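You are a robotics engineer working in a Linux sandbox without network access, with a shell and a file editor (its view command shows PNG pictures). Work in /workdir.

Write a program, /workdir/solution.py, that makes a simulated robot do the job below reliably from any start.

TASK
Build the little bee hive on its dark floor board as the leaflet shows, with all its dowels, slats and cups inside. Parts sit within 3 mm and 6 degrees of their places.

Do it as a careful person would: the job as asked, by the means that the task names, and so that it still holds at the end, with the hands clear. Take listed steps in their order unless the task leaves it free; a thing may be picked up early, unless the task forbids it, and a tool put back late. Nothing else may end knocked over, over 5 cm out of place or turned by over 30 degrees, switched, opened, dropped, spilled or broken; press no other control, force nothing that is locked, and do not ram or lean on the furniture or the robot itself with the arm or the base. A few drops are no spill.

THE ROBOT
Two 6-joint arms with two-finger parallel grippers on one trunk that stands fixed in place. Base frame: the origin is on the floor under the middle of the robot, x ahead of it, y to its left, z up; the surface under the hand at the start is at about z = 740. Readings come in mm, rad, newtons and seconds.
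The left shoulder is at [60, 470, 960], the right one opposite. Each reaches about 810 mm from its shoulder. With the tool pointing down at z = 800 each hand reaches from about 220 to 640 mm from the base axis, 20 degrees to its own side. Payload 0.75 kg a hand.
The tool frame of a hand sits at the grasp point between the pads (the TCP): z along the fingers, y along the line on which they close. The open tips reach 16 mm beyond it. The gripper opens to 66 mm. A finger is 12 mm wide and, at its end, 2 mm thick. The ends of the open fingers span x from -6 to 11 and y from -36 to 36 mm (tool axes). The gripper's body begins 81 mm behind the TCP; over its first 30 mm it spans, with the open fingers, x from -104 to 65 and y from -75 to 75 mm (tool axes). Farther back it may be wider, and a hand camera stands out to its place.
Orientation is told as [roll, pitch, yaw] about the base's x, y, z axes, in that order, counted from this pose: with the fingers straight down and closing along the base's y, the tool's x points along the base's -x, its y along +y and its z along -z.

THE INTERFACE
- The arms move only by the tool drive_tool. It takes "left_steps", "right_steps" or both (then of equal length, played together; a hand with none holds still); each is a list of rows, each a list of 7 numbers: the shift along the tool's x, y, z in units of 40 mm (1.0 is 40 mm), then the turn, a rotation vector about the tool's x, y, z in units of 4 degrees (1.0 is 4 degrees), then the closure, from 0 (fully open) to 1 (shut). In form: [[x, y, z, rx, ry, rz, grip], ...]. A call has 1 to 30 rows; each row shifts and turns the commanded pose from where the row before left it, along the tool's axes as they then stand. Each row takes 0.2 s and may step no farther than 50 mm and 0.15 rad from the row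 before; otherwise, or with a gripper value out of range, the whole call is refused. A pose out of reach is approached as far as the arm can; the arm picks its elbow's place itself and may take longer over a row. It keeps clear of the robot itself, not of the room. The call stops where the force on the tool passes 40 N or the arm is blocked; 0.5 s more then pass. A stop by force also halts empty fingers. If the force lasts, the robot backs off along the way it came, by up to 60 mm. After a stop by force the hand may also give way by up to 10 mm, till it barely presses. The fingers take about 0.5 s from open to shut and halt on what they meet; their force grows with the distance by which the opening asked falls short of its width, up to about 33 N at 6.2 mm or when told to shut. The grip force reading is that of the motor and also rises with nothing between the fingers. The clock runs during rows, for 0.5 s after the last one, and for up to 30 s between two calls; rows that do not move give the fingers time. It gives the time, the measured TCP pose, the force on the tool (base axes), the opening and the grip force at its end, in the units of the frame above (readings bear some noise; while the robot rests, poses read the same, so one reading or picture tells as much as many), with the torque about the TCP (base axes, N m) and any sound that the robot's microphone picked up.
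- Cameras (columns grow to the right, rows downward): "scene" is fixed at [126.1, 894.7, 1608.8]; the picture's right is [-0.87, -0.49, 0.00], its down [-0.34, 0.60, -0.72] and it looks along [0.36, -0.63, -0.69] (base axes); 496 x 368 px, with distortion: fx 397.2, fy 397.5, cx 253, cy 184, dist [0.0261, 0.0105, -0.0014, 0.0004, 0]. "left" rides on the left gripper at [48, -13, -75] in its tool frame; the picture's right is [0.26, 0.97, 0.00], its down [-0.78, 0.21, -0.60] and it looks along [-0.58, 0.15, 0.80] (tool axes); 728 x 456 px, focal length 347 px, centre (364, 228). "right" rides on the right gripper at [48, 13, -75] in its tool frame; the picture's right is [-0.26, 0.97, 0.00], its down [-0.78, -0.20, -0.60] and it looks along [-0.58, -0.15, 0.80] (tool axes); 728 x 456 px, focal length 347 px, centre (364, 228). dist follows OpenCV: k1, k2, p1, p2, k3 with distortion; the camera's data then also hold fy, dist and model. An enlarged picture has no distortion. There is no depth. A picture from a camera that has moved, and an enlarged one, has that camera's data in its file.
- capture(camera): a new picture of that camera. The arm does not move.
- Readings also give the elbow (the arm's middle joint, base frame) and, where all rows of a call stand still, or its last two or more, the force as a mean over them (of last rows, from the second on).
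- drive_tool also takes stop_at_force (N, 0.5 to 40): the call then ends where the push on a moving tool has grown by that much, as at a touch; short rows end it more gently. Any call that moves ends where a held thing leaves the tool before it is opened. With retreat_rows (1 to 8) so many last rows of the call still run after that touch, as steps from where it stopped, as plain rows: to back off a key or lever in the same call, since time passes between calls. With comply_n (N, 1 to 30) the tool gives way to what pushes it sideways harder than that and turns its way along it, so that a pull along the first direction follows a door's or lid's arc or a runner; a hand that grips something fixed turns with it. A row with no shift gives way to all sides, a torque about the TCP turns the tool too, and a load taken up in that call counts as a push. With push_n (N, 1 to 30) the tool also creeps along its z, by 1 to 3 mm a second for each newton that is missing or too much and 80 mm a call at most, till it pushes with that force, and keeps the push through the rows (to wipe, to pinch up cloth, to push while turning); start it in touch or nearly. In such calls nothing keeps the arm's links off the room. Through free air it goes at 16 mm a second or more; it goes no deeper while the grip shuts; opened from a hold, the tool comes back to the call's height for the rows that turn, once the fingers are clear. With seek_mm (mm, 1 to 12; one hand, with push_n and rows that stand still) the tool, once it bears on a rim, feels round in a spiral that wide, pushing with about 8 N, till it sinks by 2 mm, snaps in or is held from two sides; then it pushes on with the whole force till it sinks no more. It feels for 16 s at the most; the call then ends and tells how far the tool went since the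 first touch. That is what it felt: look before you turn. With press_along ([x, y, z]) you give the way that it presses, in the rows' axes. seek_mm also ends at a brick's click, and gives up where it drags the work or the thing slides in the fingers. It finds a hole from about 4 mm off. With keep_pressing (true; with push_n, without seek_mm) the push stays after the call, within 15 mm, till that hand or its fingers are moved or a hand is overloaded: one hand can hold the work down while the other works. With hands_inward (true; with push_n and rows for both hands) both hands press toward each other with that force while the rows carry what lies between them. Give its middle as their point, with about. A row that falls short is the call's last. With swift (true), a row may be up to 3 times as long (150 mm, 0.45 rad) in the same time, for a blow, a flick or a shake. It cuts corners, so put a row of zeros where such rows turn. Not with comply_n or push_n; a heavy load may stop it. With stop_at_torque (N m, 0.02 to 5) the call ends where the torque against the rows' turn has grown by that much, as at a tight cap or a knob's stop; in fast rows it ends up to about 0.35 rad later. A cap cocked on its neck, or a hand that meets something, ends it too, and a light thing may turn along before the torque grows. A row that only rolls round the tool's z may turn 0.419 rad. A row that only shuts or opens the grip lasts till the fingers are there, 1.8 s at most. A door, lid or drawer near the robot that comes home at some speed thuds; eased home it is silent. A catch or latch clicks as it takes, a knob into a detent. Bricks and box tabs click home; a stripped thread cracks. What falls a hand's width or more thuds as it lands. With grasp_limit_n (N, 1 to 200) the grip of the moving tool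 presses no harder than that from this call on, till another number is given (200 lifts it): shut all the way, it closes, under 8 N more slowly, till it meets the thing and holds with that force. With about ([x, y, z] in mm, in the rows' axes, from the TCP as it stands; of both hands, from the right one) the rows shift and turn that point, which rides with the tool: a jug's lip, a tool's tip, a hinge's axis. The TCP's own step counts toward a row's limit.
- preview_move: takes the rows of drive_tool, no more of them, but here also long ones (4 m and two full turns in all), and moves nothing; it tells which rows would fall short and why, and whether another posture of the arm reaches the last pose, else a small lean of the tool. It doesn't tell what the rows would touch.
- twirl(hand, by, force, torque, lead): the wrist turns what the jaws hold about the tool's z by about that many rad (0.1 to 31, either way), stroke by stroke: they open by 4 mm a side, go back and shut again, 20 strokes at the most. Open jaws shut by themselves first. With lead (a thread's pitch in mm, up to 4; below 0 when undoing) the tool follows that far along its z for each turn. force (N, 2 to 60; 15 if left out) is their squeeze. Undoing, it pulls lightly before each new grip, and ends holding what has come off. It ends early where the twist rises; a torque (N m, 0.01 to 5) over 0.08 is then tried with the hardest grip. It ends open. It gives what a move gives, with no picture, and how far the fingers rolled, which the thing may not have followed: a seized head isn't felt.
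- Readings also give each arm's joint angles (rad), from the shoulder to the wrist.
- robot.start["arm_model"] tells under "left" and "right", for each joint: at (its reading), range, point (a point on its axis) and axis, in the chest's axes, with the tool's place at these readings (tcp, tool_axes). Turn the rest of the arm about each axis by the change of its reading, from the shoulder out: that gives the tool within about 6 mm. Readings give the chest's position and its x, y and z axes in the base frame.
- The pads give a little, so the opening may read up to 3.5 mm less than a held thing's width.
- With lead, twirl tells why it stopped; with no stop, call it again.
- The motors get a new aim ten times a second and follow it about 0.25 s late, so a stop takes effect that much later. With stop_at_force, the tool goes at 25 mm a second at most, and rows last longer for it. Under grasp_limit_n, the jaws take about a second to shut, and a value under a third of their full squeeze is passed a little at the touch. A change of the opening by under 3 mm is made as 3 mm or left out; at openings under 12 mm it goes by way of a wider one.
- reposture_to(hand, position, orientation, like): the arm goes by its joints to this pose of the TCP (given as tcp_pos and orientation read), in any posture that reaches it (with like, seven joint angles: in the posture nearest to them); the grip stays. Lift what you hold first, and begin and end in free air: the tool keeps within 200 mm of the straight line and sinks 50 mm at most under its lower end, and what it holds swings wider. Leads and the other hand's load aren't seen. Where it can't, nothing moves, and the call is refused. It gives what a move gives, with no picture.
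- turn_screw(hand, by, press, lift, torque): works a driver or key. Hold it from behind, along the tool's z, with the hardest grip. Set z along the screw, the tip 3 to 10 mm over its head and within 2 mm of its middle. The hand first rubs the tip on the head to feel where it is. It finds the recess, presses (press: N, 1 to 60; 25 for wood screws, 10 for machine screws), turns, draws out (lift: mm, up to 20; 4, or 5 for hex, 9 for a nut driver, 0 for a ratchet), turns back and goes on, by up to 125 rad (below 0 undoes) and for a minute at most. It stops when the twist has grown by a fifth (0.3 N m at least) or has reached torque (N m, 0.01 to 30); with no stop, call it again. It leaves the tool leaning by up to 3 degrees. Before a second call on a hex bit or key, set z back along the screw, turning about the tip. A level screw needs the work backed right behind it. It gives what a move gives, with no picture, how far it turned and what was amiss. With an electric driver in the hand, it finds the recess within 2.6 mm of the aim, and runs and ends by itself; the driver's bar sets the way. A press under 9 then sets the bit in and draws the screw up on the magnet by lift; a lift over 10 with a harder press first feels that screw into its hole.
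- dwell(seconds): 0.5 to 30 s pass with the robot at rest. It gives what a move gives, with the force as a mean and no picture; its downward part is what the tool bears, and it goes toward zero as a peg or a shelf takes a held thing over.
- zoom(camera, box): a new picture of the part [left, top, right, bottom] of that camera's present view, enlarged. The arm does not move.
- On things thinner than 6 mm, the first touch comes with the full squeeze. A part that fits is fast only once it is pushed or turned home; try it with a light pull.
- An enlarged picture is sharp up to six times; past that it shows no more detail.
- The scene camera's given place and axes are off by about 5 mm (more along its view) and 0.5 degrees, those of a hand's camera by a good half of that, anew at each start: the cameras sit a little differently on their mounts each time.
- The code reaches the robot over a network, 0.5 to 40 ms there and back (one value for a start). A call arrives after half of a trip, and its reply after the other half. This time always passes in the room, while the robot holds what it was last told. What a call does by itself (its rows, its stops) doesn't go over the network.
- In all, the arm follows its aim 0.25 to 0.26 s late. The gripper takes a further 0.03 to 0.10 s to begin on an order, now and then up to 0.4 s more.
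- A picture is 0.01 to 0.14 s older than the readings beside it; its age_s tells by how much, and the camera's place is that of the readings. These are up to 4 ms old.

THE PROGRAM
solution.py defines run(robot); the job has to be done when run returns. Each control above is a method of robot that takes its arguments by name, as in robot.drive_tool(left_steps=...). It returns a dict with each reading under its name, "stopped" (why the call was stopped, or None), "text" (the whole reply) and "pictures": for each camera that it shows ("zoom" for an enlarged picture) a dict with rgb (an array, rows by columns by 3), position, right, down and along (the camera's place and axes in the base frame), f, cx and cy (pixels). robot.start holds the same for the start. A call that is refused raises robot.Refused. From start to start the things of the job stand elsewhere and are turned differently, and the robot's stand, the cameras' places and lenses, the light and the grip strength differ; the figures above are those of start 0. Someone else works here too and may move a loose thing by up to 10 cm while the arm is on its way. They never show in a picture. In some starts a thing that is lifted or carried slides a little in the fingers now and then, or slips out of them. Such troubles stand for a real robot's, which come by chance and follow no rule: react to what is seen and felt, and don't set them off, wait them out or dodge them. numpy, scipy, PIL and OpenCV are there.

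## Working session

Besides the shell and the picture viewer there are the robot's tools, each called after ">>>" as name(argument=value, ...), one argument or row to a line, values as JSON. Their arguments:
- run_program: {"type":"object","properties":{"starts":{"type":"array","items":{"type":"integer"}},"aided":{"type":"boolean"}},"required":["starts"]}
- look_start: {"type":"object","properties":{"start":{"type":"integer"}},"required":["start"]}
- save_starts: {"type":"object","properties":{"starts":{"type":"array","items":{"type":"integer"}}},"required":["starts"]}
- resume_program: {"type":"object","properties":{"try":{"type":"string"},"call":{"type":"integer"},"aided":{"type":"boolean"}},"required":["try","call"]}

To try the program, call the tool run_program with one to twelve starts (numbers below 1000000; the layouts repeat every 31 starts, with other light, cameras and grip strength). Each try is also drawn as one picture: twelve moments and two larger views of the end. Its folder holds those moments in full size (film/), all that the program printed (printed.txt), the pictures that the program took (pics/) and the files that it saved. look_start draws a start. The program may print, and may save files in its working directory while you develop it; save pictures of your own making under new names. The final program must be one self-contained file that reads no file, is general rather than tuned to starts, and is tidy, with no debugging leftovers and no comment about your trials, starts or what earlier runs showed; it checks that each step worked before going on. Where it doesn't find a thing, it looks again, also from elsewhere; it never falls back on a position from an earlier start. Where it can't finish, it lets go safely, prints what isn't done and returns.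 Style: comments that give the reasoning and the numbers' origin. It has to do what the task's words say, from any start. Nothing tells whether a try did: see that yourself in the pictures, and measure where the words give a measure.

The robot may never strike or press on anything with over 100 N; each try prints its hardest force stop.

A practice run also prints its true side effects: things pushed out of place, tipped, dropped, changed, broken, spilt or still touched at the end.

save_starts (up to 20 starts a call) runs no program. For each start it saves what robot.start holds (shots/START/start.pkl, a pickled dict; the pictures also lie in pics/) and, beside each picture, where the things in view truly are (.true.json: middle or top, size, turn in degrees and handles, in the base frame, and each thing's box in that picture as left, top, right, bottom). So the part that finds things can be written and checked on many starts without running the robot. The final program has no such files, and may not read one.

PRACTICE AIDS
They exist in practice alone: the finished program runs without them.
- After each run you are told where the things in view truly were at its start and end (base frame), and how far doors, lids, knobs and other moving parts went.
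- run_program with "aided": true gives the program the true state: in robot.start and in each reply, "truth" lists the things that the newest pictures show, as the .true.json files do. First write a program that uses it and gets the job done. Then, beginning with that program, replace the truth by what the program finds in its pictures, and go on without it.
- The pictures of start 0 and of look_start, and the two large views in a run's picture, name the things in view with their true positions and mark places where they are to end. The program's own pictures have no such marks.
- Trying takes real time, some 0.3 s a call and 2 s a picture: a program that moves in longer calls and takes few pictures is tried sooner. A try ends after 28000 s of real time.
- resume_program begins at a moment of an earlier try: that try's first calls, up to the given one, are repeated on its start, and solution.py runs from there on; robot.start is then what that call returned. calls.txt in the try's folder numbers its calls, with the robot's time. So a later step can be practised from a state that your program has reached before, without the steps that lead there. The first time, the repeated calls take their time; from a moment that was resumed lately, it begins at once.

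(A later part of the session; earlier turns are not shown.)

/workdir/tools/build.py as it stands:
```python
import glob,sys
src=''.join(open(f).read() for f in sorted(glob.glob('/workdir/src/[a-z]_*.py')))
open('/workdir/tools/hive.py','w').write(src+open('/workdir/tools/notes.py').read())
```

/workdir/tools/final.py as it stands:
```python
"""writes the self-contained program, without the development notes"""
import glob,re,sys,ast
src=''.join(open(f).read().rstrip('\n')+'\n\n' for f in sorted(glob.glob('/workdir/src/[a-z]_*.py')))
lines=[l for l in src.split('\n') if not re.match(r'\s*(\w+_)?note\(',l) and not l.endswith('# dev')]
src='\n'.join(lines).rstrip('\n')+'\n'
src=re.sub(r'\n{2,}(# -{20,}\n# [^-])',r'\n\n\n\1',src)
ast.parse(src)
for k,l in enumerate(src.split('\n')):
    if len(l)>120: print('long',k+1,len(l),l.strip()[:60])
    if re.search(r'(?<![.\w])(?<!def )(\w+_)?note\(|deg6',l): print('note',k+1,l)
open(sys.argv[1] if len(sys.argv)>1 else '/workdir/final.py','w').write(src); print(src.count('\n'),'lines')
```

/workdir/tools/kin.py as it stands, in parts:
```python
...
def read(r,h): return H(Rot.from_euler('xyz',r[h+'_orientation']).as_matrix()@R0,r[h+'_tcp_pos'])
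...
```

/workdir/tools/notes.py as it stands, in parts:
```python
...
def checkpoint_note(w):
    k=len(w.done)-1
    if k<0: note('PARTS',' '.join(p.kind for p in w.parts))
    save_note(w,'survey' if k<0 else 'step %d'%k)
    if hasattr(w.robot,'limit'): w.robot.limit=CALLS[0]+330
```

```bash
cd /workdir && cat src/f_arm.py
```

```text
# ---------------------------------------------------------------------------------------------
# The arms.  Link lengths and joint ranges are those of robot.start["arm_model"].
# ---------------------------------------------------------------------------------------------

UPPER_ARM, FOREARM, HAND = np.array([59.55, 0, 300]), 300.0, 199.7
DOWN = np.diag([-1.0, 1.0, -1.0])       # the tool's axes with the fingers straight down
# Only one posture is used: elbow up and short of stretched (0.2), wrist bent down.
LOWEST = np.array([-2.2, -1.2, 0.36, -2.6, 0.25, -2.9])
HIGHEST = np.array([2.2, 1.215, 2.6, 2.6, 2.1, 2.9])
STOPS = np.array([[-3.05, -1.81, 0.2, -3.05, -1.83, -3.05], [3.05, 1.218, 3.1, 3.05, 2.19, 3.05]])


def shoulder(hand):
    return shift(60, -470 * SIDE[hand], 960)


def chain(hand, q):
    """The tool's pose on the shoulder, and each joint's axis and a point on it."""
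    s, q = SIDE[hand], np.transpose(q)
    upper = rot(2, s * q[0]) @ rot(1, q[1])
    fore = upper @ rot(1, q[2])
    bent = fore @ rot(2, s * q[3]) @ rot(1, q[4])
    elbow = upper @ UPPER_ARM
    wrist = elbow + FOREARM * fore[..., 2]
    axes = [s * UP + 0 * elbow, upper[..., 1], fore[..., 1], s * fore[..., 2], bent[..., 1], s * bent[..., 2]]
    points = [0 * elbow, 0 * elbow, elbow, wrist, wrist, wrist]
    return pose(bent @ rot(2, s * q[5]), wrist + HAND * bent[..., 2]), np.array(axes), np.array(points)


def joint_jacobian(hand, q):
    """The tool's shift and turn, in base axes, for a turn of each joint."""
    T, axes, points = chain(hand, q)
    return np.c_[np.cross(axes, T[:3, 3] - points), axes].T


def solve(hand, T):
    """The joint angles for tool poses on the shoulder; out of reach, the elbow is stretched."""
    s, upper, kink = SIDE[hand], norm(UPPER_ARM), np.arctan2(UPPER_ARM[0], UPPER_ARM[2])
    w = T[..., :3, 3] - HAND * T[..., :3, 2]
    waist = np.arctan2(w[..., 1], w[..., 0])
    bend = np.arccos(np.clip(((w * w).sum(-1) - upper ** 2 - FOREARM ** 2) / (2 * upper * FOREARM), -1, 0.997))
    lift = np.arctan2(norm(w[..., :2], axis=-1), w[..., 2]) - kink - np.arctan2(
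        FOREARM * np.sin(bend), upper + FOREARM * np.cos(bend))
    M = np.swapaxes(rot(2, waist) @ rot(1, lift + bend + kink), -1, -2) @ T[..., :3, :3]
    return np.stack([s * waist, lift, bend + kink, s * np.arctan2(M[..., 1, 2], M[..., 0, 2]),
                     np.arccos(np.clip(M[..., 2, 2], -1, 1)), s * np.arctan2(M[..., 2, 1], -M[..., 2, 0])], -1)


def slack(q):
    """How far, in rad, the joints are from the nearest end of the range in use.  That range leaves out
    the corner with the arm both nearly stretched and nearly level, where it falls short of its aims."""
    return np.minimum(np.minimum(q - LOWEST, HIGHEST - q).min(-1), 0.9 + 0.5 * q[..., 2] - q[..., 1])


def pointing(heading, tilt):
    """The tool's axes with the fingers tilted from straight down toward the heading."""
    return rot(2, heading) @ rot(1, -np.asarray(tilt)) @ DOWN


class Links(Frame):
    """The arm from the shoulder to the tool.  Its local is the joints' offsets from their readings."""

    def __init__(self, belief, base, hand):
        # Seen against the parts, the wrist's readings are off by some degrees, the others by under one.
        super().__init__(belief, base, np.zeros(6), rad([0.8, 0.5, 0.6, 3, 3.5, 3.5]))
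        self.hand, self.q = hand, None

    def stepped(self, step):
        return self.local if step is None else self.local + step[self.index]

    def on_parent(self, step):
        return chain(self.hand, self.q + self.stepped(step))[0]

    def own_jacobian(self):
        _, axes, points = chain(self.hand, self.q + self.local)
        return adjoint(self.parent.T) @ np.c_[np.cross(points, axes), axes].T


# The gripper in its tool frame, measured in pictures of it; a finger's y counts from its face.
TIP_X, TIP_Z = 2.9, 16.0                # the middle of a fingertip's edge, which is 9.5 mm long
FINGER = [np.array([(-1.9, 0.2, 16), (7.6, 0.2, 16), (7.6, 2.9, 16), (-1.9, 2.9, 16), (18.5, 4, -36),
                    (18.5, 24, -36), (-20.5, 5, -36), (-20.5, 24, -36)]),
          np.array([(x, y, z) for x, z in ((18, -36), (26, -42), (29.5, -50), (27, -58), (20, -75),
                                           (-20, -36), (-28, -54), (-24, -75)) for y in (4.5, 26)])]
BODY = [np.array(list(itertools.product(*sides)), float) for sides in (
    ((-32, 32), (-76, 76), (-108, -70)),        # the rail
    ((25, 68), (-28, 28), (-92, -66)),          # the camera
    ((-106, -25), (-28, 28), (-145, -95)),      # the housing opposite it
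    ((-34, 34), (-34, 34), (-240, -100)))]      # the wrist
FULL_GAP = 66.0


def fingers(gap):
    return [(piece + [0, gap / 2, 0]) * [1, k, 1] for k in (-1, 1) for piece in FINGER]


def finger_edges(gap):
    s = Shape()
    for k in (-1, 1):
        y = gap / 2 + 0.2
        s.line((-1.9, k * y, 16), (7.6, k * y, 16))
        s.line((-1.9, k * y, 16), (-19.7, k * (y + 4.9), -34))
        s.line((7.6, k * (y + 2.9), 16), (13.9, k * (y + 15.2), -14))
    return s


class Lag:
    """By how much an arm's joints fall behind their aims, learnt as it moves (a Kalman filter).

    The unknowns, six of each: how far the commanded pose is from the one kept count of (a twist
    about the shoulder), the joints' softness (rad for each N m), their friction (rad), and a rest
    that holds only near one posture.  The first values were fitted to readings of this kind of arm.
    """

    REST = rad([0.08, 0.1, 0.1, 0.05, 0.05, 0.05])
    SCATTER = spread(0.8, 0.11)         # every row that moves is aimed amiss by about this much
    DRIFT = spread(0.08, 0.008)         # and this much of it stays

    def __init__(self, hand):
        self.hand = hand
        self.x = rad([*[0] * 6, 0.16, 0.16, 0.15, 1, 0.8, 1, 0.27, 0.25, 0.33, 0.12, 0.07, 0.24, *[0] * 6])
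        self.P = np.diag(rad([*[0] * 6, 0, 0.015, 0.025, 0.12, 0.15, 0, 0.07, 0.05, 0.08, 0.04, 0.04, 0.06,
                              *np.degrees(self.REST)]) ** 2)

    def forget_rest(self, keep):
        self.x[18:] *= keep
        self.P[18:] *= keep
        self.P[:, 18:] *= keep
        self.P[18:, 18:] += np.diag(self.REST ** 2 * (1 - keep ** 2))

    def stray(self, aim, sigma):
        """Allows that the commanded pose has strayed from aim by about sigma."""
        L = adjoint(pose(p=aim[:3, 3])) * sigma
        self.P[:6, :6] += L @ L.T

    def terms(self, q, way, load, at):
        """The lag for each unknown.  way is 1, -1 or 0 (at rest) for each joint; the load is a force
        in base axes that acts at a place in the tool frame."""
        T, axes, points = chain(self.hand, q)
        forces = [(1, 0.8 * GRAVITY, 0.68 * points[2]), (2, 0.73 * GRAVITY, 0.38 * points[2] + 0.62 * points[3]),
                  (5, 0.77 * GRAVITY, apply(T, (-8, 0, -135))), (5, load, apply(T, at))]
        torque = sum((np.cross(point - points, force) * axes).sum(1) * (np.arange(6) <= last) / 1000
                     for last, force, point in forces)
        friction = 1 + np.abs(torque) * [0, 0.26, 0.09, 0.5, 0.7, 0]        # it grows with the load
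        offset = np.linalg.solve(joint_jacobian(self.hand, q), adjoint(pose(p=-T[:3, 3])))
        return np.c_[offset, np.diag(torque), np.diag(-way * friction), np.eye(6)]

    def learn(self, aim, q, terms, miss, doubt):
        """Takes in by how much the joints missed q, and gives the commanded pose as it then seems.
        A miss far out of the usual, as when the hand has met something, counts only if it repeats."""
        J = joint_jacobian(self.hand, q)
        scatter = np.linalg.solve(J, np.diag(self.SCATTER))
        S = terms @ self.P @ terms.T + scatter @ scatter.T + np.diag(doubt ** 2)
        surprise = max(1, miss @ np.linalg.solve(S, miss) / 20)
        gain = self.P @ terms.T @ inv(S) / surprise ** 2
        self.x, self.P = self.x + gain @ miss, self.P - gain @ terms @ self.P
        if surprise > 2:
            self.stray(aim, 0.3 * np.abs(J @ miss))
        aim, self.x[:6] = twist(self.x[:6]) @ aim, 0
        return aim


class Arm:
    """Moves one arm, in terms of where its tool truly is.

    The motors are aimed past the wanted angles by what the joints will lag: the sag under the
    arm's weight, and the friction against the way each joint turns.
    """

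    WANDER = spread(0.45, 0.13)         # what the offsets of base and joints leave unexplained

    def __init__(self, robot, belief, hand):
        self.robot, self.belief, self.hand, s = robot, belief, hand, SIDE[hand]
        self.base = Frame(belief, None, shoulder(hand), spread([12, 4, 1.5], [0.3, 0.3, 0]))
        self.links = Links(belief, self.base, hand)
        self.tool = Frame(belief, self.links, np.eye(4), self.WANDER)
        mount = pose(rot(2, rad(90 + 14.85 * s)) @ rot(0, rad(-36.65)), (48.3, 12.6 * s, -74.9))
        self.camera = Frame(belief, self.tool, mount, spread([2, 2, 5], 0.3))
        self.tips = Part(belief, "fingers", self.tool, np.eye(4), spread(0, 0))
        self.held, self.how, self.grip, self.lag, self.open_view = None, None, 0.0, Lag(hand), None
        self.note(robot.start)
        self.restart(spread(1.5, 0.15))

    def restart(self, sigma):
        """Starts counting the commanded pose anew: the arm hangs under it by its sag."""
        self.wanted, self.way = self.q, np.zeros(6, int)
        self.aim = chain(self.hand, self.q - self.terms(self.q) @ self.lag.x)[0]
        self.lag.stray(self.aim, sigma)

    @property
    def aligned(self):
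        """Whether pictures have told how far the wrist's readings are off."""
        return self.belief.P[self.links.index, self.links.index].diagonal().max() < rad(1) ** 2

    def note(self, reply):
        """Takes in the readings.  The joint angles come in coarse steps, so the pose refines them."""
        h = self.hand
        q = np.delete(reply[h + "_joint angles"], 2)
        read = pose(Rotation.from_euler("xyz", reply[h + "_orientation"]).as_matrix() @ DOWN, reply[h + "_tcp_pos"])
        noise = spread(0.1, 0.05)
        J = joint_jacobian(h, q) / noise[:, None]
        miss = between(shoulder(h) @ chain(h, q)[0], read) / noise
        self.q = q + np.linalg.solve(J.T @ J + np.eye(6) / 0.001 ** 2, J.T @ miss)
        self.gap, self.force = reply[h + "_finger_gap"], np.array(reply[h + "_wrist_force"])
        self.suppose(self.q)

    def suppose(self, q):
        """Sets the frames to these readings.  What wanders is forgotten over about half a rad."""
        if self.links.q is not None:
            self.belief.fade(self.tool, np.exp(-2 * norm(q - self.links.q)), self.WANDER)
        self.links.q = q

    def joints_for(self, T):
        """The readings at which the tool truly is at T."""
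        return solve(self.hand, inv(self.base.T) @ T @ inv(self.tool.local)) - self.links.local

    def tool_at(self, q):
        return self.base.T @ chain(self.hand, q + self.links.local)[0] @ self.tool.local

    def terms(self, q, push=0):
        if self.held:
            return self.lag.terms(q, self.way, self.how.kg * GRAVITY - push, apply(self.held.local, (0, 0, 20)))
        return self.lag.terms(q, self.way, np.zeros(3) - push, (TIP_X, 0, TIP_Z))

    def drive(self, aims, stride):
        """Sends the motors through these joint angles, one to a row (0.2 s) of stride mm at most."""
        rows = []
        for q in np.clip(aims, *STOPS):
            step = between(self.aim, chain(self.hand, q)[0])
            pieces = int(max(norm(step[:3]) / stride, norm(step[3:]) / 0.145)) + 1      # a row may turn 0.15 rad
            for _ in range(pieces):
                before, self.aim = self.aim, moved(self.aim, step / pieces)
                rows.append([*map(float, untwist(inv(before) @ self.aim) / spread(40, 4)), self.grip])
        self.lag.stray(self.aim, Lag.DRIFT * np.sqrt(len(rows)))
        for k in range(0, len(rows), 30):
            self.send(rows[k:k + 30])

    def send(self, rows):
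        try:
            reply = self.robot.drive_tool(**{self.hand + "_steps": rows})
        except self.robot.Refused as refusal:
            self.restart(spread(1.5, 0.15))
            raise Trouble("a move of the %s arm was refused: %s" % (self.hand, refusal))
        self.note(reply)
        if reply["stopped"] or "out of reach" in reply["text"]:       # either one changes the commanded pose
            self.restart(spread(6, 0.7))
            raise Trouble("the %s arm was stopped: %s" % (self.hand, reply["stopped"] or "out of reach"))

    def follow(self, path, push=0, onward=False, stride=48):
        """Moves through these readings, one to a row, while the hand presses with the force push.
        With onward it carries on from where the last move was to end, not from where it did, and so
        leaves joints alone that needn't turn."""
        self.lag.forget_rest(np.exp(-2 * norm(path[-1] - self.wanted)))
        last, aims = self.wanted if onward else self.q, []
        for q in path:
            turning = np.abs(q - last) > rad(0.1)
            self.way = np.where(turning, np.sign(q - last), self.way).astype(int)
            last = np.where(turning, q, last)
            aims.append(q - self.terms(q, push) @ self.lag.x)
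        self.wanted = path[-1]
        self.drive(aims, stride)
        move_note(self, path, aims, push, onward)

    def fly(self, path, onward=False, stride=48):
        """Moves through free air, and learns from where it ends.  A joint that hardly turned may have
        stuck anywhere within its friction, and one that ended fast hasn't settled."""
        steps = np.diff([self.q, *path], axis=0)
        self.follow(path, 0, onward, stride)
        idle = steps[-3:].sum(0) * self.way < rad(0.7)
        doubt = rad(0.06) + idle * rad([0.2, 0.5, 0.4, 0.15, 0.1, 0.25]) + 0.04 * np.abs(steps[-1])
        self.aim = self.lag.learn(self.aim, self.wanted, self.terms(self.wanted), self.q - self.wanted, doubt)

    def rows_between(self, a, b, pace):
        """Readings on a straight line from a to b, about pace mm of the hand's way apart, eased."""
        step = joint_jacobian(self.hand, (a + b) / 2) @ (b - a)
        count = int(max(norm(step[:3]), 300 * norm(step[3:]), 200 * np.abs(b - a).max()) / pace) + 1
        s = np.linspace(0, 1, count + 1 + (count > 2))[1:]
        return a + (0.5 * s + 0.25 - 0.25 * np.cos(np.pi * s))[:, None] * (b - a)

    def line(self, start, end, pace):
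        """Readings that take the tool on a straight line between two poses, about pace mm apart."""
        step = between(start, end)
        count = int(max(norm(step[:3]), 150 * norm(step[3:])) / pace) + 1
        path = self.joints_for(np.array([moved(start, step * k / count) for k in range(1, count + 1)]))
        if slack(path).min() < -0.17 or np.abs(path[0] - self.q).max() > 1:
            note("reach", self.q, path)
            raise Trouble("the %s arm can't reach there" % self.hand)
        return path

    def go(self, T, pace=15):
        """Goes straight to T.  The aims get no big jump, which would set a stretched arm swinging."""
        self.fly(self.line(self.tool.T, T, pace), stride=1.3 * pace)

    def approach(self, T):
        """Comes to T from a little above, to about a mm.  Small steps
        stick, so every joint turns by a degree or more, the way it will turn on going farther down;
        the others' ways are picked so that the hand comes in as steeply as it can."""
        q = self.joints_for(T)
        down = q - self.joints_for(shift(z=12) @ T)
        ways = np.array(list(itertools.product((-1, 1), repeat=6)))
        ways = ways[((ways * down > 0) | (np.abs(down) < rad(0.3))).all(1)]
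        steps = ways * np.maximum(np.abs(down), rad([0.8, 0.8, 0.8, 1.3, 1.3, 1.3]))
        motion = steps @ joint_jacobian(self.hand, q)[:3].T
        step = steps[np.argmin(norm(motion[:, :2], axis=1) + 0.5 * motion[:, 2] - 0.3 * ways @ self.way)]
        self.fly(q - np.array([1, 1, 0.6, 0.25, 0])[:, None] * step)

    def polar(self, inward, radius, z, tilt):
        """A tool pose by its angle from straight ahead (degrees, toward the other arm) and its tilt."""
        heading = rad(inward) * SIDE[self.hand]
        return pose(pointing(heading, rad(tilt)), apply(shoulder(self.hand) @ turn(2, heading), (radius, 0, z - 960)))

    def ask_gap(self, gap):
        self.grip = float(np.clip(1 - gap / FULL_GAP, 0, 1))

    def set_grip(self, gap):
        self.ask_gap(gap)
        self.send([[0] * 6 + [self.grip]])

    def picture(self, masked=True):
        """A view from the hand's camera.  It is up to 0.14 s old, so the arm first comes to rest."""
        time.sleep(0.3)
        view = View(self.robot.capture(camera=self.hand)["pictures"][self.hand], self)
        for piece in fingers(self.gap) if masked else ():
            view.paint_robot(apply(inv(self.camera.local), piece), view.f / 110)
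        if masked and self.gap > FULL_GAP - 2:
            self.open_view = view       # tells what the open fingers hide
        return view

    def find_mount(self):
        """The camera sits some mm off its told place; its own view of the fingers tells how."""
        for gap in (FULL_GAP, 30, 12, FULL_GAP):
            self.set_grip(gap)
            self.tips.shape = finger_edges(self.gap)
            fit = Fit(self.picture(masked=False), [self.tips])
            if fit.quality()[0] > 0.6:
                fit.accept()
```

```bash
cd /workdir && sed -i 's/CALLS\[0\]+330/CALLS[0]+500/' tools/notes.py && python3 tools/build.py && python3 tools/final.py && cp final.py solution.py && cp final.py old/final050.py && (python3 -m pyflakes solution.py 2>&1 | head; python3 - <<'E'
import ast,re,builtins,collections
src=open('/workdir/solution.py').read(); t=ast.parse(src)
defs=collections.Counter(); uses=collections.Counter()
for n in ast.walk(t):
    if isinstance(n,(ast.FunctionDef,ast.ClassDef)): defs[n.name]+=1
    elif isinstance(n,ast.Name): (defs if isinstance(n.ctx,ast.Store) else uses)[n.id]+=1
    elif isinstance(n,ast.Attribute): (defs if isinstance(n.ctx,ast.Store) else uses)[n.attr]+=1
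    elif isinstance(n,ast.arg): defs[n.arg]+=1
    elif isinstance(n,ast.alias): defs[n.asname or n.name]+=1
print('unused',[k for k in defs if not uses[k] and not k.startswith('__')])
names={n.id for n in ast.walk(t) if isinstance(n,ast.Name) and isinstance(n.ctx,ast.Load)}
print('undefined',[k for k in names if k not in defs and not hasattr(builtins,k)])
print(re.findall(r'open\(|pickle|print\(',src))
E
)
```

```text
2418 lines
python3.13: No module named pyflakes
unused ['_']
undefined ['refusal', 'error']
['print(', 'print(', 'print(']
```

>>> run_program(
  starts=[400,401,402,403,404,405,406,407,408,409,410,411],
)

```text
start 400: the program ran to its end; ended at 1236 s after 773 calls; force stops 0; side effects: none; picture: runs/050_start400/film.png
truly, at the start (base frame, mm): nest box middle [623.0, 234.0, 770.0], turned -76.0 degrees; brood box middle [564.0, 501.0, 765.0], turned -146.0 degrees; honey box middle [660.0, -195.0, 762.0], turned -106.0 degrees; hive lid middle [616.0, -419.0, 759.0], turned 112.0 degrees; hive dowel middle [383.0, 84.0, 755.0], turned -167.0 degrees; hive dowel middle [367.0, 413.0, 755.0], turned 173.0 degrees; hive dowel middle [352.0, 245.0, 755.0], turned -74.0 degrees; hive dowel middle [341.0, 44.0, 755.0], turned 11.0 degrees; hive dowel middle [410.0, 375.0, 755.0], turned -165.0 degrees; entrance plate middle [384.0, 474.0, 765.0], turned 175.0 degrees; bamboo slat middle [405.0, -129.0, 756.0], turned -90.0 degrees; bamboo slat middle [405.0, -170.0, 756.0], turned -90.0 degrees; bamboo slat middle [405.0, -212.0, 756.0], turned -90.0 degrees; feeder cup middle [359.0, -12.0, 753.0], turned -76.0 degrees; feeder cup middle [385.0, -296.0, 753.0], turned -3.0 degrees; vent bung middle [375.0, 363.0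, 754.0], turned 81.0 degrees
truly, at the end (base frame, mm): nest box middle [543.0, 19.0, 800.0], turned -90.0 degrees; brood box middle [549.0, 19.0, 855.0], turned -90.0 degrees; honey box middle [548.0, 20.0, 902.0], turned -90.0 degrees; hive lid middle [548.0, 19.0, 939.0], turned 90.0 degrees; entrance plate middle [457.0, 19.0, 799.0], turned -90.0 degrees; vent bung middle [548.0, 19.0, 941.0], turned -21.0 degrees
The hive is built.

start 401: the program ran to its end; ended at 1239 s after 739 calls; force stops 0; side effects: none; picture: runs/050_start401/film.png
truly, at the start (base frame, mm): nest box middle [549.0, 259.0, 770.0], turned -64.0 degrees; brood box middle [524.0, 520.0, 765.0], turned -110.0 degrees; honey box middle [612.0, -225.0, 762.0], turned -69.0 degrees; hive lid middle [618.0, -456.0, 759.0], turned 17.0 degrees; hive dowel middle [273.0, 146.0, 755.0], turned -16.0 degrees; hive dowel middle [349.0, 358.0, 755.0], turned -24.0 degrees; hive dowel middle [284.0, 292.0, 755.0], turned -100.0 degrees; hive dowel middle [272.0, 77.0, 755.0], turned -157.0 degrees; hive dowel middle [389.0, 493.0, 755.0], turned -11.0 degrees; hive dowel middle [326.0, 407.0, 755.0], turned -73.0 degrees; entrance plate middle [323.0, -60.0, 765.0], turned -44.0 degrees; bamboo slat middle [380.0, -117.0, 756.0], turned -91.0 degrees; bamboo slat middle [379.0, -158.0, 756.0], turned -91.0 degrees; bamboo slat middle [378.0, -200.0, 756.0], turned -91.0 degrees; feeder cup middle [373.0, -268.0, 753.0], turned 137.0 degrees; feeder cup middle [293.0, -351.0, 753.0], turned -55.0 degrees
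truly, at the end (base frame, mm): nest box middle [494.0, 19.0, 800.0], turned -91.0 degrees; brood box middle [499.0, 20.0, 855.0], turned -90.0 degrees; honey box middle [498.0, 20.0, 902.0], turned -90.0 degrees; hive lid middle [499.0, 19.0, 939.0], turned 90.0 degrees; entrance plate middle [408.0, 20.0, 799.0], turned -91.0 degrees; vent bung middle [499.0, 19.0, 941.0], turned -94.0 degrees
The hive is built.

start 402: the program ran to its end; ended at 1432 s after 844 calls; force stops 0; side effects: none; picture: runs/050_start402/film.png
truly, at the start (base frame, mm): nest box middle [558.0, 327.0, 770.0], turned -99.0 degrees; brood box middle [486.0, 601.0, 765.0], turned -154.0 degrees; honey box middle [565.0, -92.0, 762.0], turned -83.0 degrees; hive lid middle [576.0, -368.0, 759.0], turned 52.0 degrees; hive dowel middle [348.0, 455.0, 755.0], turned -134.0 degrees; hive dowel middle [350.0, 109.0, 755.0], turned -34.0 degrees; hive dowel middle [302.0, 414.0, 755.0], turned -151.0 degrees; hive dowel middle [333.0, 157.0, 755.0], turned -151.0 degrees; hive dowel middle [285.0, 314.0, 755.0], turned 141.0 degrees; entrance plate middle [298.0, 199.0, 765.0], turned 9.0 degrees; bamboo slat middle [338.0, -66.0, 756.0], turned -74.0 degrees; bamboo slat middle [349.0, -106.0, 756.0], turned -74.0 degrees; bamboo slat middle [360.0, -146.0, 756.0], turned -74.0 degrees; feeder cup middle [304.0, 35.0, 753.0], turned -57.0 degrees; feeder cup middle [358.0, -317.0, 753.0], turned 159.0 degrees; vent bung middle [301.0, 492.0, 754.0], turned 17.0 degrees
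truly, at the end (base frame, mm): nest box middle [494.0, 120.0, 800.0], turned -90.0 degrees; brood box middle [499.0, 120.0, 855.0], turned -90.0 degrees; honey box middle [499.0, 120.0, 902.0], turned -90.0 degrees; hive lid middle [500.0, 120.0, 939.0], turned 90.0 degrees; entrance plate middle [407.0, 120.0, 799.0], turned -90.0 degrees; vent bung middle [500.0, 120.0, 941.0], turned 35.0 degrees
The hive is built.

start 403: the program ran to its end; ended at 1466 s after 888 calls; force stops 0; side effects: none; picture: runs/050_start403/film.png
truly, at the start (base frame, mm): nest box middle [560.0, 358.0, 770.0], turned -83.0 degrees; brood box middle [561.0, 584.0, 765.0], turned 46.0 degrees; honey box middle [553.0, -85.0, 762.0], turned -94.0 degrees; hive lid middle [664.0, -290.0, 759.0], turned 109.0 degrees; hive dowel middle [295.0, 409.0, 755.0], turned 66.0 degrees; hive dowel middle [354.0, 120.0, 755.0], turned -124.0 degrees; hive dowel middle [282.0, 331.0, 755.0], turned 144.0 degrees; hive dowel middle [328.0, 192.0, 755.0], turned 146.0 degrees; hive dowel middle [673.0, 140.0, 755.0], turned 144.0 degrees; hive dowel middle [423.0, 298.0, 755.0], turned -6.0 degrees; entrance plate middle [350.0, 462.0, 765.0], turned 174.0 degrees; bamboo slat middle [368.0, -51.0, 756.0], turned -93.0 degrees; bamboo slat middle [366.0, -93.0, 756.0], turned -93.0 degrees; bamboo slat middle [364.0, -134.0, 756.0], turned -93.0 degrees; feeder cup middle [438.0, -220.0, 753.0], turned -124.0 degrees; feeder cup middle [344.0, -224.0, 753.0], turned 143.0 degrees
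truly, at the end (base frame, mm): nest box middle [493.0, 120.0, 800.0], turned -90.0 degrees; brood box middle [498.0, 121.0, 855.0], turned -90.0 degrees; honey box middle [499.0, 121.0, 902.0], turned -90.0 degrees; hive lid middle [499.0, 121.0, 939.0], turned -90.0 degrees; entrance plate middle [407.0, 121.0, 799.0], turned -90.0 degrees; vent bung middle [499.0, 121.0, 941.0], turned -130.0 degrees
The hive is built.

start 404: the program ran to its end; ended at 1276 s after 763 calls; force stops 0; side effects: none; picture: runs/050_start404/film.png
truly, at the start (base frame, mm): nest box middle [526.0, 340.0, 770.0], turned -5.0 degrees; brood box middle [468.0, 590.0, 765.0], turned 87.0 degrees; honey box middle [600.0, -99.0, 762.0], turned -87.0 degrees; hive lid middle [648.0, -305.0, 759.0], turned -77.0 degrees; hive dowel middle [361.0, 204.0, 755.0], turned -99.0 degrees; hive dowel middle [532.0, 473.0, 755.0], turned -110.0 degrees; hive dowel middle [294.0, 185.0, 755.0], turned -33.0 degrees; hive dowel middle [345.0, 501.0, 755.0], turned -19.0 degrees; hive dowel middle [345.0, 441.0, 755.0], turned 40.0 degrees; hive dowel middle [290.0, 97.0, 755.0], turned 30.0 degrees; entrance plate middle [281.0, 359.0, 765.0], turned 62.0 degrees; bamboo slat middle [386.0, -58.0, 756.0], turned -97.0 degrees; bamboo slat middle [381.0, -99.0, 756.0], turned -97.0 degrees; bamboo slat middle [376.0, -140.0, 756.0], turned -97.0 degrees; feeder cup middle [439.0, -286.0, 753.0], turned 139.0 degrees; feeder cup middle [272.0, -158.0, 753.0], turned -18.0 degrees
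truly, at the end (base frame, mm): nest box middle [495.0, 121.0, 800.0], turned -90.0 degrees; brood box middle [500.0, 120.0, 855.0], turned -90.0 degrees; honey box middle [500.0, 120.0, 902.0], turned -90.0 degrees; hive lid middle [500.0, 120.0, 939.0], turned 90.0 degrees; entrance plate middle [409.0, 120.0, 799.0], turned -90.0 degrees; vent bung middle [500.0, 120.0, 941.0], turned -173.0 degrees
The hive is built.

start 405: the program ran to its end; ended at 1584 s after 911 calls; force stops 1, the hardest at 40 N; side effects: none; picture: runs/050_start405/film.png
truly, at the start (base frame, mm): nest box middle [562.0, 387.0, 770.0], turned -5.0 degrees; brood box middle [520.0, 643.0, 765.0], turned 94.0 degrees; honey box middle [582.0, -92.0, 762.0], turned -102.0 degrees; hive lid middle [625.0, -333.0, 759.0], turned -80.0 degrees; hive dowel middle [367.0, 570.0, 755.0], turned -20.0 degrees; hive dowel middle [300.0, 358.0, 755.0], turned 68.0 degrees; hive dowel middle [311.0, 469.0, 755.0], turned 119.0 degrees; hive dowel middle [365.0, 38.0, 755.0], turned 133.0 degrees; hive dowel middle [310.0, 135.0, 755.0], turned 134.0 degrees; hive dowel middle [379.0, 495.0, 755.0], turned 150.0 degrees; entrance plate middle [286.0, 255.0, 765.0], turned -141.0 degrees; bamboo slat middle [347.0, -70.0, 756.0], turned -71.0 degrees; bamboo slat middle [361.0, -109.0, 756.0], turned -71.0 degrees; bamboo slat middle [375.0, -148.0, 756.0], turned -71.0 degrees; feeder cup middle [335.0, -260.0, 753.0], turned -74.0 degrees; feeder cup middle [395.0, -256.0, 753.0], turned 86.0 degrees
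truly, at the end (base frame, mm): nest box middle [494.0, 121.0, 800.0], turned -90.0 degrees; brood box middle [500.0, 121.0, 855.0], turned -90.0 degrees; honey box middle [499.0, 121.0, 902.0], turned -90.0 degrees; hive lid middle [499.0, 121.0, 939.0], turned -90.0 degrees; entrance plate middle [408.0, 121.0, 799.0], turned -90.0 degrees; vent bung middle [499.0, 121.0, 941.0], turned 157.0 degrees
The hive is built.

start 406: the program ran to its end; ended at 1179 s after 724 calls; force stops 0; side effects: none; picture: runs/050_start406/film.png
truly, at the start (base frame, mm): nest box middle [611.0, 231.0, 770.0], turned -5.0 degrees; brood box middle [569.0, 453.0, 765.0], turned 158.0 degrees; honey box middle [582.0, -189.0, 762.0], turned -94.0 degrees; hive lid middle [626.0, -421.0, 759.0], turned -67.0 degrees; hive dowel middle [327.0, 342.0, 755.0], turned -167.0 degrees; hive dowel middle [357.0, 340.0, 755.0], turned 132.0 degrees; hive dowel middle [413.0, 98.0, 755.0], turned 21.0 degrees; hive dowel middle [425.0, 424.0, 755.0], turned 41.0 degrees; hive dowel middle [336.0, 261.0, 755.0], turned 129.0 degrees; hive dowel middle [311.0, -75.0, 755.0], turned 179.0 degrees; entrance plate middle [410.0, 353.0, 765.0], turned 0.0 degrees; bamboo slat middle [408.0, -149.0, 756.0], turned -105.0 degrees; bamboo slat middle [397.0, -188.0, 756.0], turned -105.0 degrees; bamboo slat middle [386.0, -228.0, 756.0], turned -105.0 degrees; feeder cup middle [461.0, -415.0, 753.0], turned 97.0 degrees; feeder cup middle [465.0, -319.0, 753.0], turned 55.0 degrees
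truly, at the end (base frame, mm): nest box middle [544.0, 19.0, 800.0], turned -90.0 degrees; brood box middle [548.0, 18.0, 855.0], turned -90.0 degrees; honey box middle [549.0, 19.0, 902.0], turned -90.0 degrees; hive lid middle [549.0, 20.0, 939.0], turned -90.0 degrees; entrance plate middle [458.0, 18.0, 799.0], turned -90.0 degrees; vent bung middle [548.0, 19.0, 941.0], turned 104.0 degrees
The hive is built.

start 407: the program ran to its end; ended at 1370 s after 819 calls; force stops 0; side effects: none; picture: runs/050_start407/film.png
truly, at the start (base frame, mm): nest box middle [618.0, 181.0, 770.0], turned -85.0 degrees; brood box middle [560.0, 429.0, 765.0], turned 142.0 degrees; honey box middle [742.0, -234.0, 762.0], turned 6.0 degrees; hive lid middle [642.0, -491.0, 759.0], turned 154.0 degrees; hive dowel middle [356.0, 24.0, 755.0], turned 127.0 degrees; hive dowel middle [330.0, 270.0, 755.0], turned -101.0 degrees; hive dowel middle [361.0, 340.0, 755.0], turned -43.0 degrees; hive dowel middle [303.0, -25.0, 755.0], turned 118.0 degrees; hive dowel middle [504.0, 263.0, 755.0], turned 34.0 degrees; hive dowel middle [319.0, 441.0, 755.0], turned 2.0 degrees; entrance plate middle [370.0, -113.0, 765.0], turned 55.0 degrees; bamboo slat middle [419.0, -202.0, 756.0], turned -58.0 degrees; bamboo slat middle [441.0, -237.0, 756.0], turned -58.0 degrees; bamboo slat middle [463.0, -272.0, 756.0], turned -58.0 degrees; feeder cup middle [485.0, -353.0, 753.0], turned 126.0 degrees; feeder cup middle [307.0, -273.0, 753.0], turned -107.0 degrees
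truly, at the end (base frame, mm): nest box middle [543.0, -30.0, 800.0], turned -90.0 degrees; brood box middle [548.0, -29.0, 855.0], turned -90.0 degrees; honey box middle [548.0, -30.0, 902.0], turned -90.0 degrees; hive lid middle [548.0, -31.0, 939.0], turned -90.0 degrees; entrance plate middle [457.0, -29.0, 799.0], turned -90.0 degrees; vent bung middle [549.0, -31.0, 941.0], turned -46.0 degrees
The hive is built.

start 408: the program ran to its end; ended at 1384 s after 827 calls; force stops 0; side effects: none; picture: runs/050_start408/film.png
truly, at the start (base frame, mm): nest box middle [544.0, 314.0, 770.0], turned -84.0 degrees; brood box middle [482.0, 540.0, 765.0], turned 97.0 degrees; honey box middle [582.0, -154.0, 762.0], turned -63.0 degrees; hive lid middle [575.0, -394.0, 759.0], turned 41.0 degrees; hive dowel middle [357.0, 153.0, 755.0], turned -26.0 degrees; hive dowel middle [322.0, 92.0, 755.0], turned -106.0 degrees; hive dowel middle [466.0, 200.0, 755.0], turned -75.0 degrees; hive dowel middle [288.0, 188.0, 755.0], turned -121.0 degrees; hive dowel middle [302.0, 136.0, 755.0], turned -135.0 degrees; entrance plate middle [324.0, 415.0, 765.0], turned -90.0 degrees; bamboo slat middle [357.0, -94.0, 756.0], turned -65.0 degrees; bamboo slat middle [374.0, -131.0, 756.0], turned -65.0 degrees; bamboo slat middle [392.0, -169.0, 756.0], turned -65.0 degrees; feeder cup middle [423.0, -294.0, 753.0], turned -117.0 degrees; feeder cup middle [348.0, -259.0, 753.0], turned -90.0 degrees; vent bung middle [370.0, 394.0, 754.0], turned 178.0 degrees
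truly, at the end (base frame, mm): nest box middle [493.0, 70.0, 800.0], turned -90.0 degrees; brood box middle [499.0, 71.0, 855.0], turned -90.0 degrees; honey box middle [498.0, 71.0, 902.0], turned -90.0 degrees; hive lid middle [499.0, 71.0, 939.0], turned 90.0 degrees; entrance plate middle [407.0, 71.0, 799.0], turned -90.0 degrees; vent bung middle [499.0, 71.0, 941.0], turned 36.0 degrees
The hive is built.

start 409: the program ran to its end; ended at 1343 s after 801 calls; force stops 0; side effects: none; picture: runs/050_start409/film.png
truly, at the start (base frame, mm): nest box middle [574.0, 438.0, 770.0], turned 100.0 degrees; brood box middle [566.0, 711.0, 765.0], turned -49.0 degrees; honey box middle [558.0, 7.0, 762.0], turned -95.0 degrees; hive lid middle [563.0, -224.0, 759.0], turned -59.0 degrees; hive dowel middle [438.0, 454.0, 755.0], turned -31.0 degrees; hive dowel middle [325.0, 301.0, 755.0], turned -85.0 degrees; hive dowel middle [394.0, 586.0, 755.0], turned 121.0 degrees; hive dowel middle [271.0, 384.0, 755.0], turned 116.0 degrees; hive dowel middle [353.0, 225.0, 755.0], turned -129.0 degrees; hive dowel middle [281.0, 159.0, 755.0], turned 144.0 degrees; entrance plate middle [552.0, 566.0, 765.0], turned 160.0 degrees; bamboo slat middle [365.0, 39.0, 756.0], turned -114.0 degrees; bamboo slat middle [348.0, 1.0, 756.0], turned -114.0 degrees; bamboo slat middle [331.0, -37.0, 756.0], turned -114.0 degrees; feeder cup middle [344.0, 147.0, 753.0], turned -50.0 degrees; feeder cup middle [398.0, -243.0, 753.0], turned -93.0 degrees
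truly, at the end (base frame, mm): nest box middle [494.0, 221.0, 800.0], turned -90.0 degrees; brood box middle [499.0, 220.0, 855.0], turned -90.0 degrees; honey box middle [499.0, 219.0, 902.0], turned -90.0 degrees; hive lid middle [499.0, 219.0, 939.0], turned -90.0 degrees; entrance plate middle [408.0, 221.0, 799.0], turned -90.0 degrees; vent bung middle [499.0, 220.0, 941.0], turned -3.0 degrees; dowel block middle [365.0, 425.0, 749.0], turned -90.0 degrees
The hive is built.

start 410: the program ran to its end; ended at 1376 s after 795 calls; force stops 0; side effects: none; picture: runs/050_start410/film.png
truly, at the start (base frame, mm): nest box middle [635.0, 286.0, 770.0], turned 168.0 degrees; brood box middle [519.0, 530.0, 765.0], turned -149.0 degrees; honey box middle [593.0, -166.0, 762.0], turned -6.0 degrees; hive lid middle [567.0, -437.0, 759.0], turned 69.0 degrees; hive dowel middle [351.0, 323.0, 755.0], turned 85.0 degrees; hive dowel middle [345.0, 385.0, 755.0], turned -141.0 degrees; hive dowel middle [322.0, 526.0, 755.0], turned -135.0 degrees; hive dowel middle [408.0, 152.0, 755.0], turned 142.0 degrees; hive dowel middle [391.0, 53.0, 755.0], turned -104.0 degrees; hive dowel middle [503.0, 244.0, 755.0], turned 158.0 degrees; entrance plate middle [338.0, 68.0, 765.0], turned 53.0 degrees; bamboo slat middle [405.0, -79.0, 756.0], turned -90.0 degrees; bamboo slat middle [405.0, -120.0, 756.0], turned -90.0 degrees; bamboo slat middle [405.0, -161.0, 756.0], turned -90.0 degrees; feeder cup middle [420.0, -324.0, 753.0], turned 59.0 degrees; feeder cup middle [421.0, -260.0, 753.0], turned 94.0 degrees
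truly, at the end (base frame, mm): nest box middle [542.0, 70.0, 800.0], turned -91.0 degrees; brood box middle [547.0, 70.0, 855.0], turned -90.0 degrees; honey box middle [548.0, 71.0, 902.0], turned -90.0 degrees; hive lid middle [547.0, 70.0, 939.0], turned 90.0 degrees; entrance plate middle [457.0, 71.0, 799.0], turned -91.0 degrees; vent bung middle [548.0, 69.0, 941.0], turned 138.0 degrees
The hive is built.

start 411: the program ran to its end; ended at 1300 s after 762 calls; force stops 0; side effects: none; picture: runs/050_start411/film.png
truly, at the start (base frame, mm): nest box middle [570.0, 463.0, 770.0], turned 132.0 degrees; brood box middle [527.0, 741.0, 765.0], turned -100.0 degrees; honey box middle [577.0, -2.0, 762.0], turned 69.0 degrees; hive lid middle [637.0, -242.0, 759.0], turned -37.0 degrees; hive dowel middle [283.0, 612.0, 755.0], turned -109.0 degrees; hive dowel middle [619.0, 610.0, 755.0], turned 80.0 degrees; hive dowel middle [302.0, 564.0, 755.0], turned 9.0 degrees; entrance plate middle [341.0, 245.0, 765.0], turned 97.0 degrees; bamboo slat middle [362.0, 42.0, 756.0], turned -87.0 degrees; bamboo slat middle [364.0, 1.0, 756.0], turned -87.0 degrees; bamboo slat middle [366.0, -41.0, 756.0], turned -87.0 degrees; feeder cup middle [287.0, -102.0, 753.0], turned -150.0 degrees; feeder cup middle [444.0, -182.0, 753.0], turned 43.0 degrees; vent bung middle [358.0, 629.0, 754.0], turned 163.0 degrees; slat rest middle [364.0, 1.0, 746.0], turned -87.0 degrees; dowel block middle [365.0, 425.0, 749.0], turned -90.0 degrees
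truly, at the end (base frame, mm): nest box middle [495.0, 221.0, 800.0], turned -90.0 degrees; brood box middle [499.0, 220.0, 855.0], turned -90.0 degrees; honey box middle [499.0, 220.0, 902.0], turned -90.0 degrees; hive lid middle [499.0, 220.0, 939.0], turned -90.0 degrees; entrance plate middle [408.0, 221.0, 799.0], turned -90.0 degrees; vent bung middle [499.0, 220.0, 941.0], turned 91.0 degrees; dowel block middle [365.0, 425.0, 749.0], turned -90.0 degrees
The hive is built.
```

View /workdir/runs/050_start410/film.png

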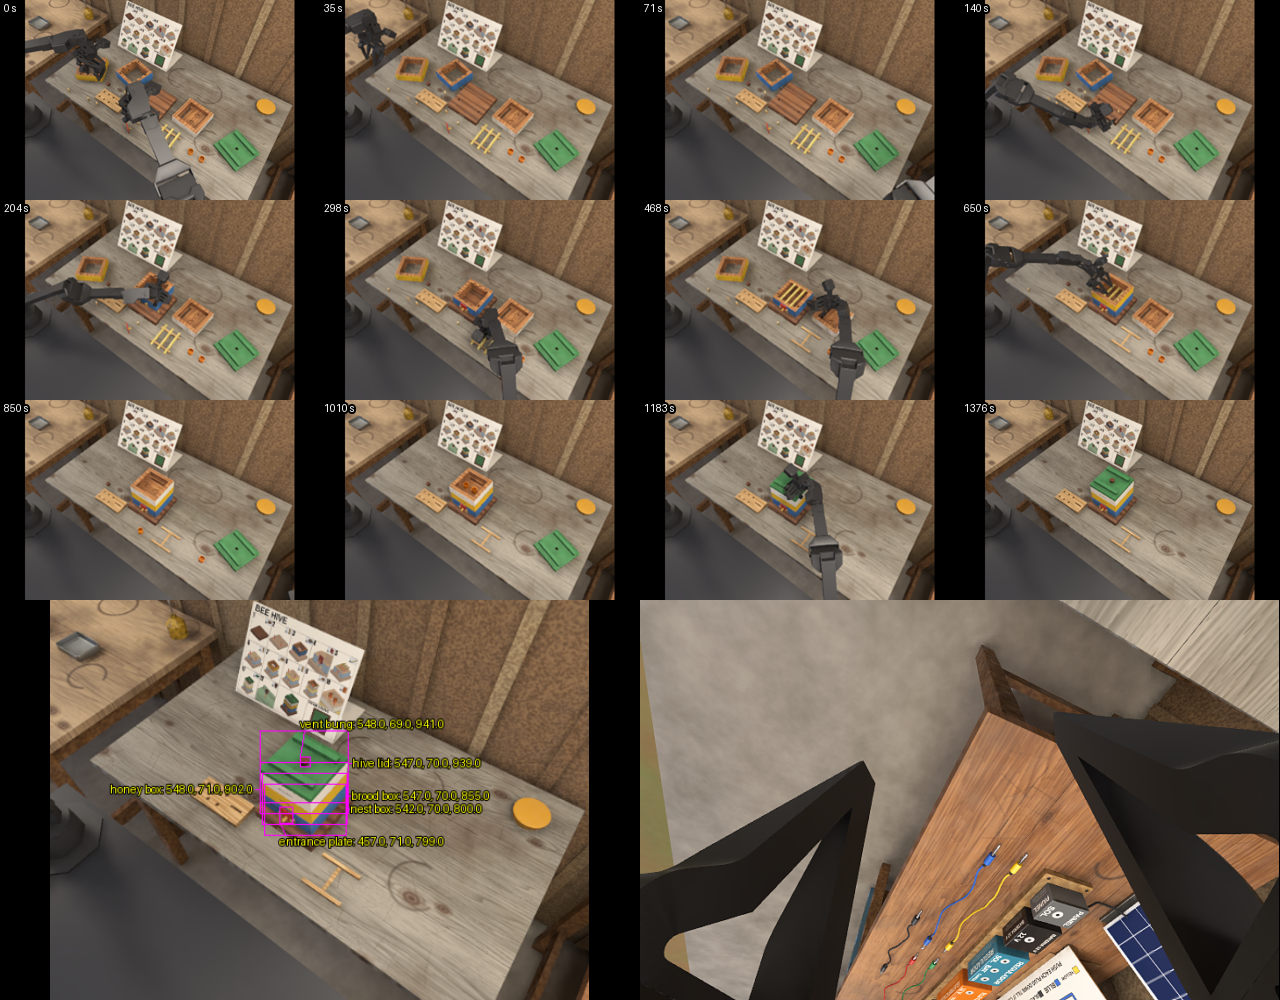

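```bash
cd /workdir && ls runs/050_start410 runs/050_start410/film; ls runs/050_start410/pics | wc -l; head -5 runs/050_start405/calls.txt | cut -c1-200; grep -n -i -E 'stop|force|thud' runs/050_start405/calls.txt | head | cut -c1-250; ls tools
```

```text
runs/050_start410:
calls.txt
film
film.png
pics
printed.txt
solution.py

runs/050_start410/film:
00_0s.png
01_35s.png
02_71s.png
03_140s.png
04_204s.png
05_298s.png
06_468s.png
07_650s.png
08_850s.png
09_1010s.png
10_1183s.png
11_1376s.png
428
1 2.4 s drive_tool
2 3.1 s drive_tool
3 3.4 s capture
4 4.4 s drive_tool
5 4.7 s capture
__pycache__
armfit.py
att.py
build.py
cam.py
cup_dev.py
dbg.py
dev.py
drop_dev.py
dry.py
ed.py
final.py
fit.py
fpics.py
hive.py
job_dev.py
kin.py
lagdata.py
lg.sh
loc_bench.py
meas.py
mont.py
nl.sh
notes.py
nstat.py
pics.py
plan_test.py
plot.py
plot2.py
pshapes.py
replay.py
rev_dev.py
score.py
selfhit.py
shapefit.py
slip_dev.py
sq_dev.py
sqlog.py
stock_test.py
sum.sh
survey_test.py
sv.py
tourfit.py
tr.py
truth_dev.py
x_dev.py
```

```bash
cd /workdir && cat tools/truth_dev.py; echo ----; cat tools/score.py | head -60; echo ----; cat tools/fpics.py; cat tools/mont.py; for s in 400 401 402 403 404 405 406 407 408 409 410 411; do echo -n "$s: "; tail -1 runs/050_start$s/calls.txt; done
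```

```text
def run(robot):
    seen={}
    for r in [robot.start]+[robot.capture(camera=c) for c in ('scene','left','right')]:
        for t in r.get('truth') or []:
            seen[t['name'],tuple(t['centre'])]=t
    for (n,c),t in seen.items():
        if 'hive' in n or 'box' in n or 'cup' in n or 'slat' in n or 'plate' in n or 'bung' in n or 'block' in n:
            print(n,c,t.get('yaw'),t.get('tilt'))
----
import sys; sys.path.insert(0,'/workdir/tools')
from dev import *
# offsets of all parts from their places on the floor board, from the truth that an aided run logged
NAME={v:k for k,v in KIND.items()}
Z=dict(floor=0,nest=30,brood=90,honey=140,lid=179)
def score(run):
    S=[(c,T['things'] if isinstance(T,dict) else T) for c,T in unpickle('/workdir/runs/%s/truth.pkl'%run)]
    def at(name,upto=1e9,near=None):
        for c,T in S[::-1]:
            for t in T:
                if c<=upto and t['name']==name and (near is None or norm(tpose(t)[1][:3,3]-near)<9): return c,tpose(t)[1],t
    n=at('nest box')[1]; F=at('hive floor')[1].copy() if at('hive floor') else shift(round(n[0,3]/50)*50,round((n[1,3]-20)/50)*50+20,740); F[0,3]+=0.25*(abs(F[0,3]%50-49.5)<.1)-0.25*(abs(F[0,3]%50-.5)<.1); out=[]; worst=0
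    for kind,base,p in STEPS:
        goal=F@shift(*p)@shift(z=Z[base]); x=at(NAME[kind],near=goal[:3,3])
        if x is None: out.append('%s MISSING'%kind); worst=99; continue
        c,T,t=x
        if base!='floor':
            then=at(NAME[base],c); T=at(NAME[base])[1]@inv(then[1])@T
        d=T[:3,3]-goal[:3,3]; yaw=np.degrees(np.arctan(np.tan(yaw_of(T)-yaw_of(F)))) if kind not in('dowel','cup','bung') else 0
        worst=max(worst,norm(d)); out.append('%s%.1f%s'%(kind[:2],norm(d),'/%.0f°'%max(abs(yaw),t['tilt']) if max(abs(yaw),t['tilt'])>2.5 else ''))
    print('%-14s worst %.1f |'%(run,worst),*out)
for r in sys.argv[1:]: score(r)
----
"""the program's own pictures of a try, between two robot times: fpics.py RUN t0 t1 cols scale"""
import sys,glob,cv2,numpy as np
run=sys.argv[1]; t0,t1=map(float,sys.argv[2:4]); cols=int(sys.argv[4]); scale=float(sys.argv[5]); every=int(sys.argv[6]) if len(sys.argv)>6 else 1
caps=[(int(w[0]),float(w[1])) for l in open('/workdir/runs/%s/calls.txt'%run) for w in [l.split()] if w[3]=='capture']
fs=[f for f in sorted(glob.glob('/workdir/runs/%s/pics/*.png'%run),key=lambda f:int(f.split('/')[-1].split('_')[0])) if not f.split('/')[-1].startswith('000')]
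print(len(caps),len(fs),fs[:3]); ims=[]
for (c,t),f in [x for x in zip(caps,fs) if t0<=x[0][1]<=t1][::every]:
    im=cv2.resize(cv2.imread(f),None,fx=scale,fy=scale,interpolation=cv2.INTER_AREA); cv2.putText(im,'%d %.0fs %s'%(c,t,f.split('_')[-1][0]),(3,14),0,.5,(0,255,255),1,cv2.LINE_AA); ims.append(im)
ims+=[ims[0]*0]*(-len(ims)%cols)
cv2.imwrite('/workdir/view/a.png',np.vstack([np.hstack(ims[k:k+cols]) for k in range(0,len(ims),cols)]))
import sys, cv2, numpy as np
def mont(files, out, cols=2, scale=1.0, label=True):
    ims=[]
    for f in files:
        im=cv2.imread(f) if isinstance(f,str) else f
        if scale!=1: im=cv2.resize(im,None,fx=scale,fy=scale,interpolation=cv2.INTER_AREA if scale<1 else cv2.INTER_CUBIC)
        im=im.copy()
        if label and isinstance(f,str): cv2.putText(im,'/'.join(f.split('/')[-3::2])[-30:],(3,12),0,0.4,(0,255,255),1)
        ims.append(im)
    h=max(i.shape[0] for i in ims); w=max(i.shape[1] for i in ims)
    rows=(len(ims)+cols-1)//cols
    M=np.zeros((rows*h,cols*w,3),np.uint8)
    for k,i in enumerate(ims):
        r,c=divmod(k,cols); M[r*h:r*h+i.shape[0],c*w:c*w+i.shape[1]]=i
    cv2.imwrite(out,M)
if __name__=='__main__':
    mont(sys.argv[4:],sys.argv[1],int(sys.argv[2]),float(sys.argv[3]))
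400: 773 1236.3 s drive_tool
401: 739 1238.5 s drive_tool
402: 844 1431.8 s drive_tool
403: 888 1465.8 s drive_tool
404: 763 1276.2 s drive_tool
405: 911 1583.7 s drive_tool
406: 724 1178.8 s drive_tool
407: 819 1369.8 s drive_tool
408: 827 1384.3 s drive_tool
409: 801 1342.7 s drive_tool
410: 795 1375.5 s drive_tool
411: 762 1300.5 s drive_tool
```

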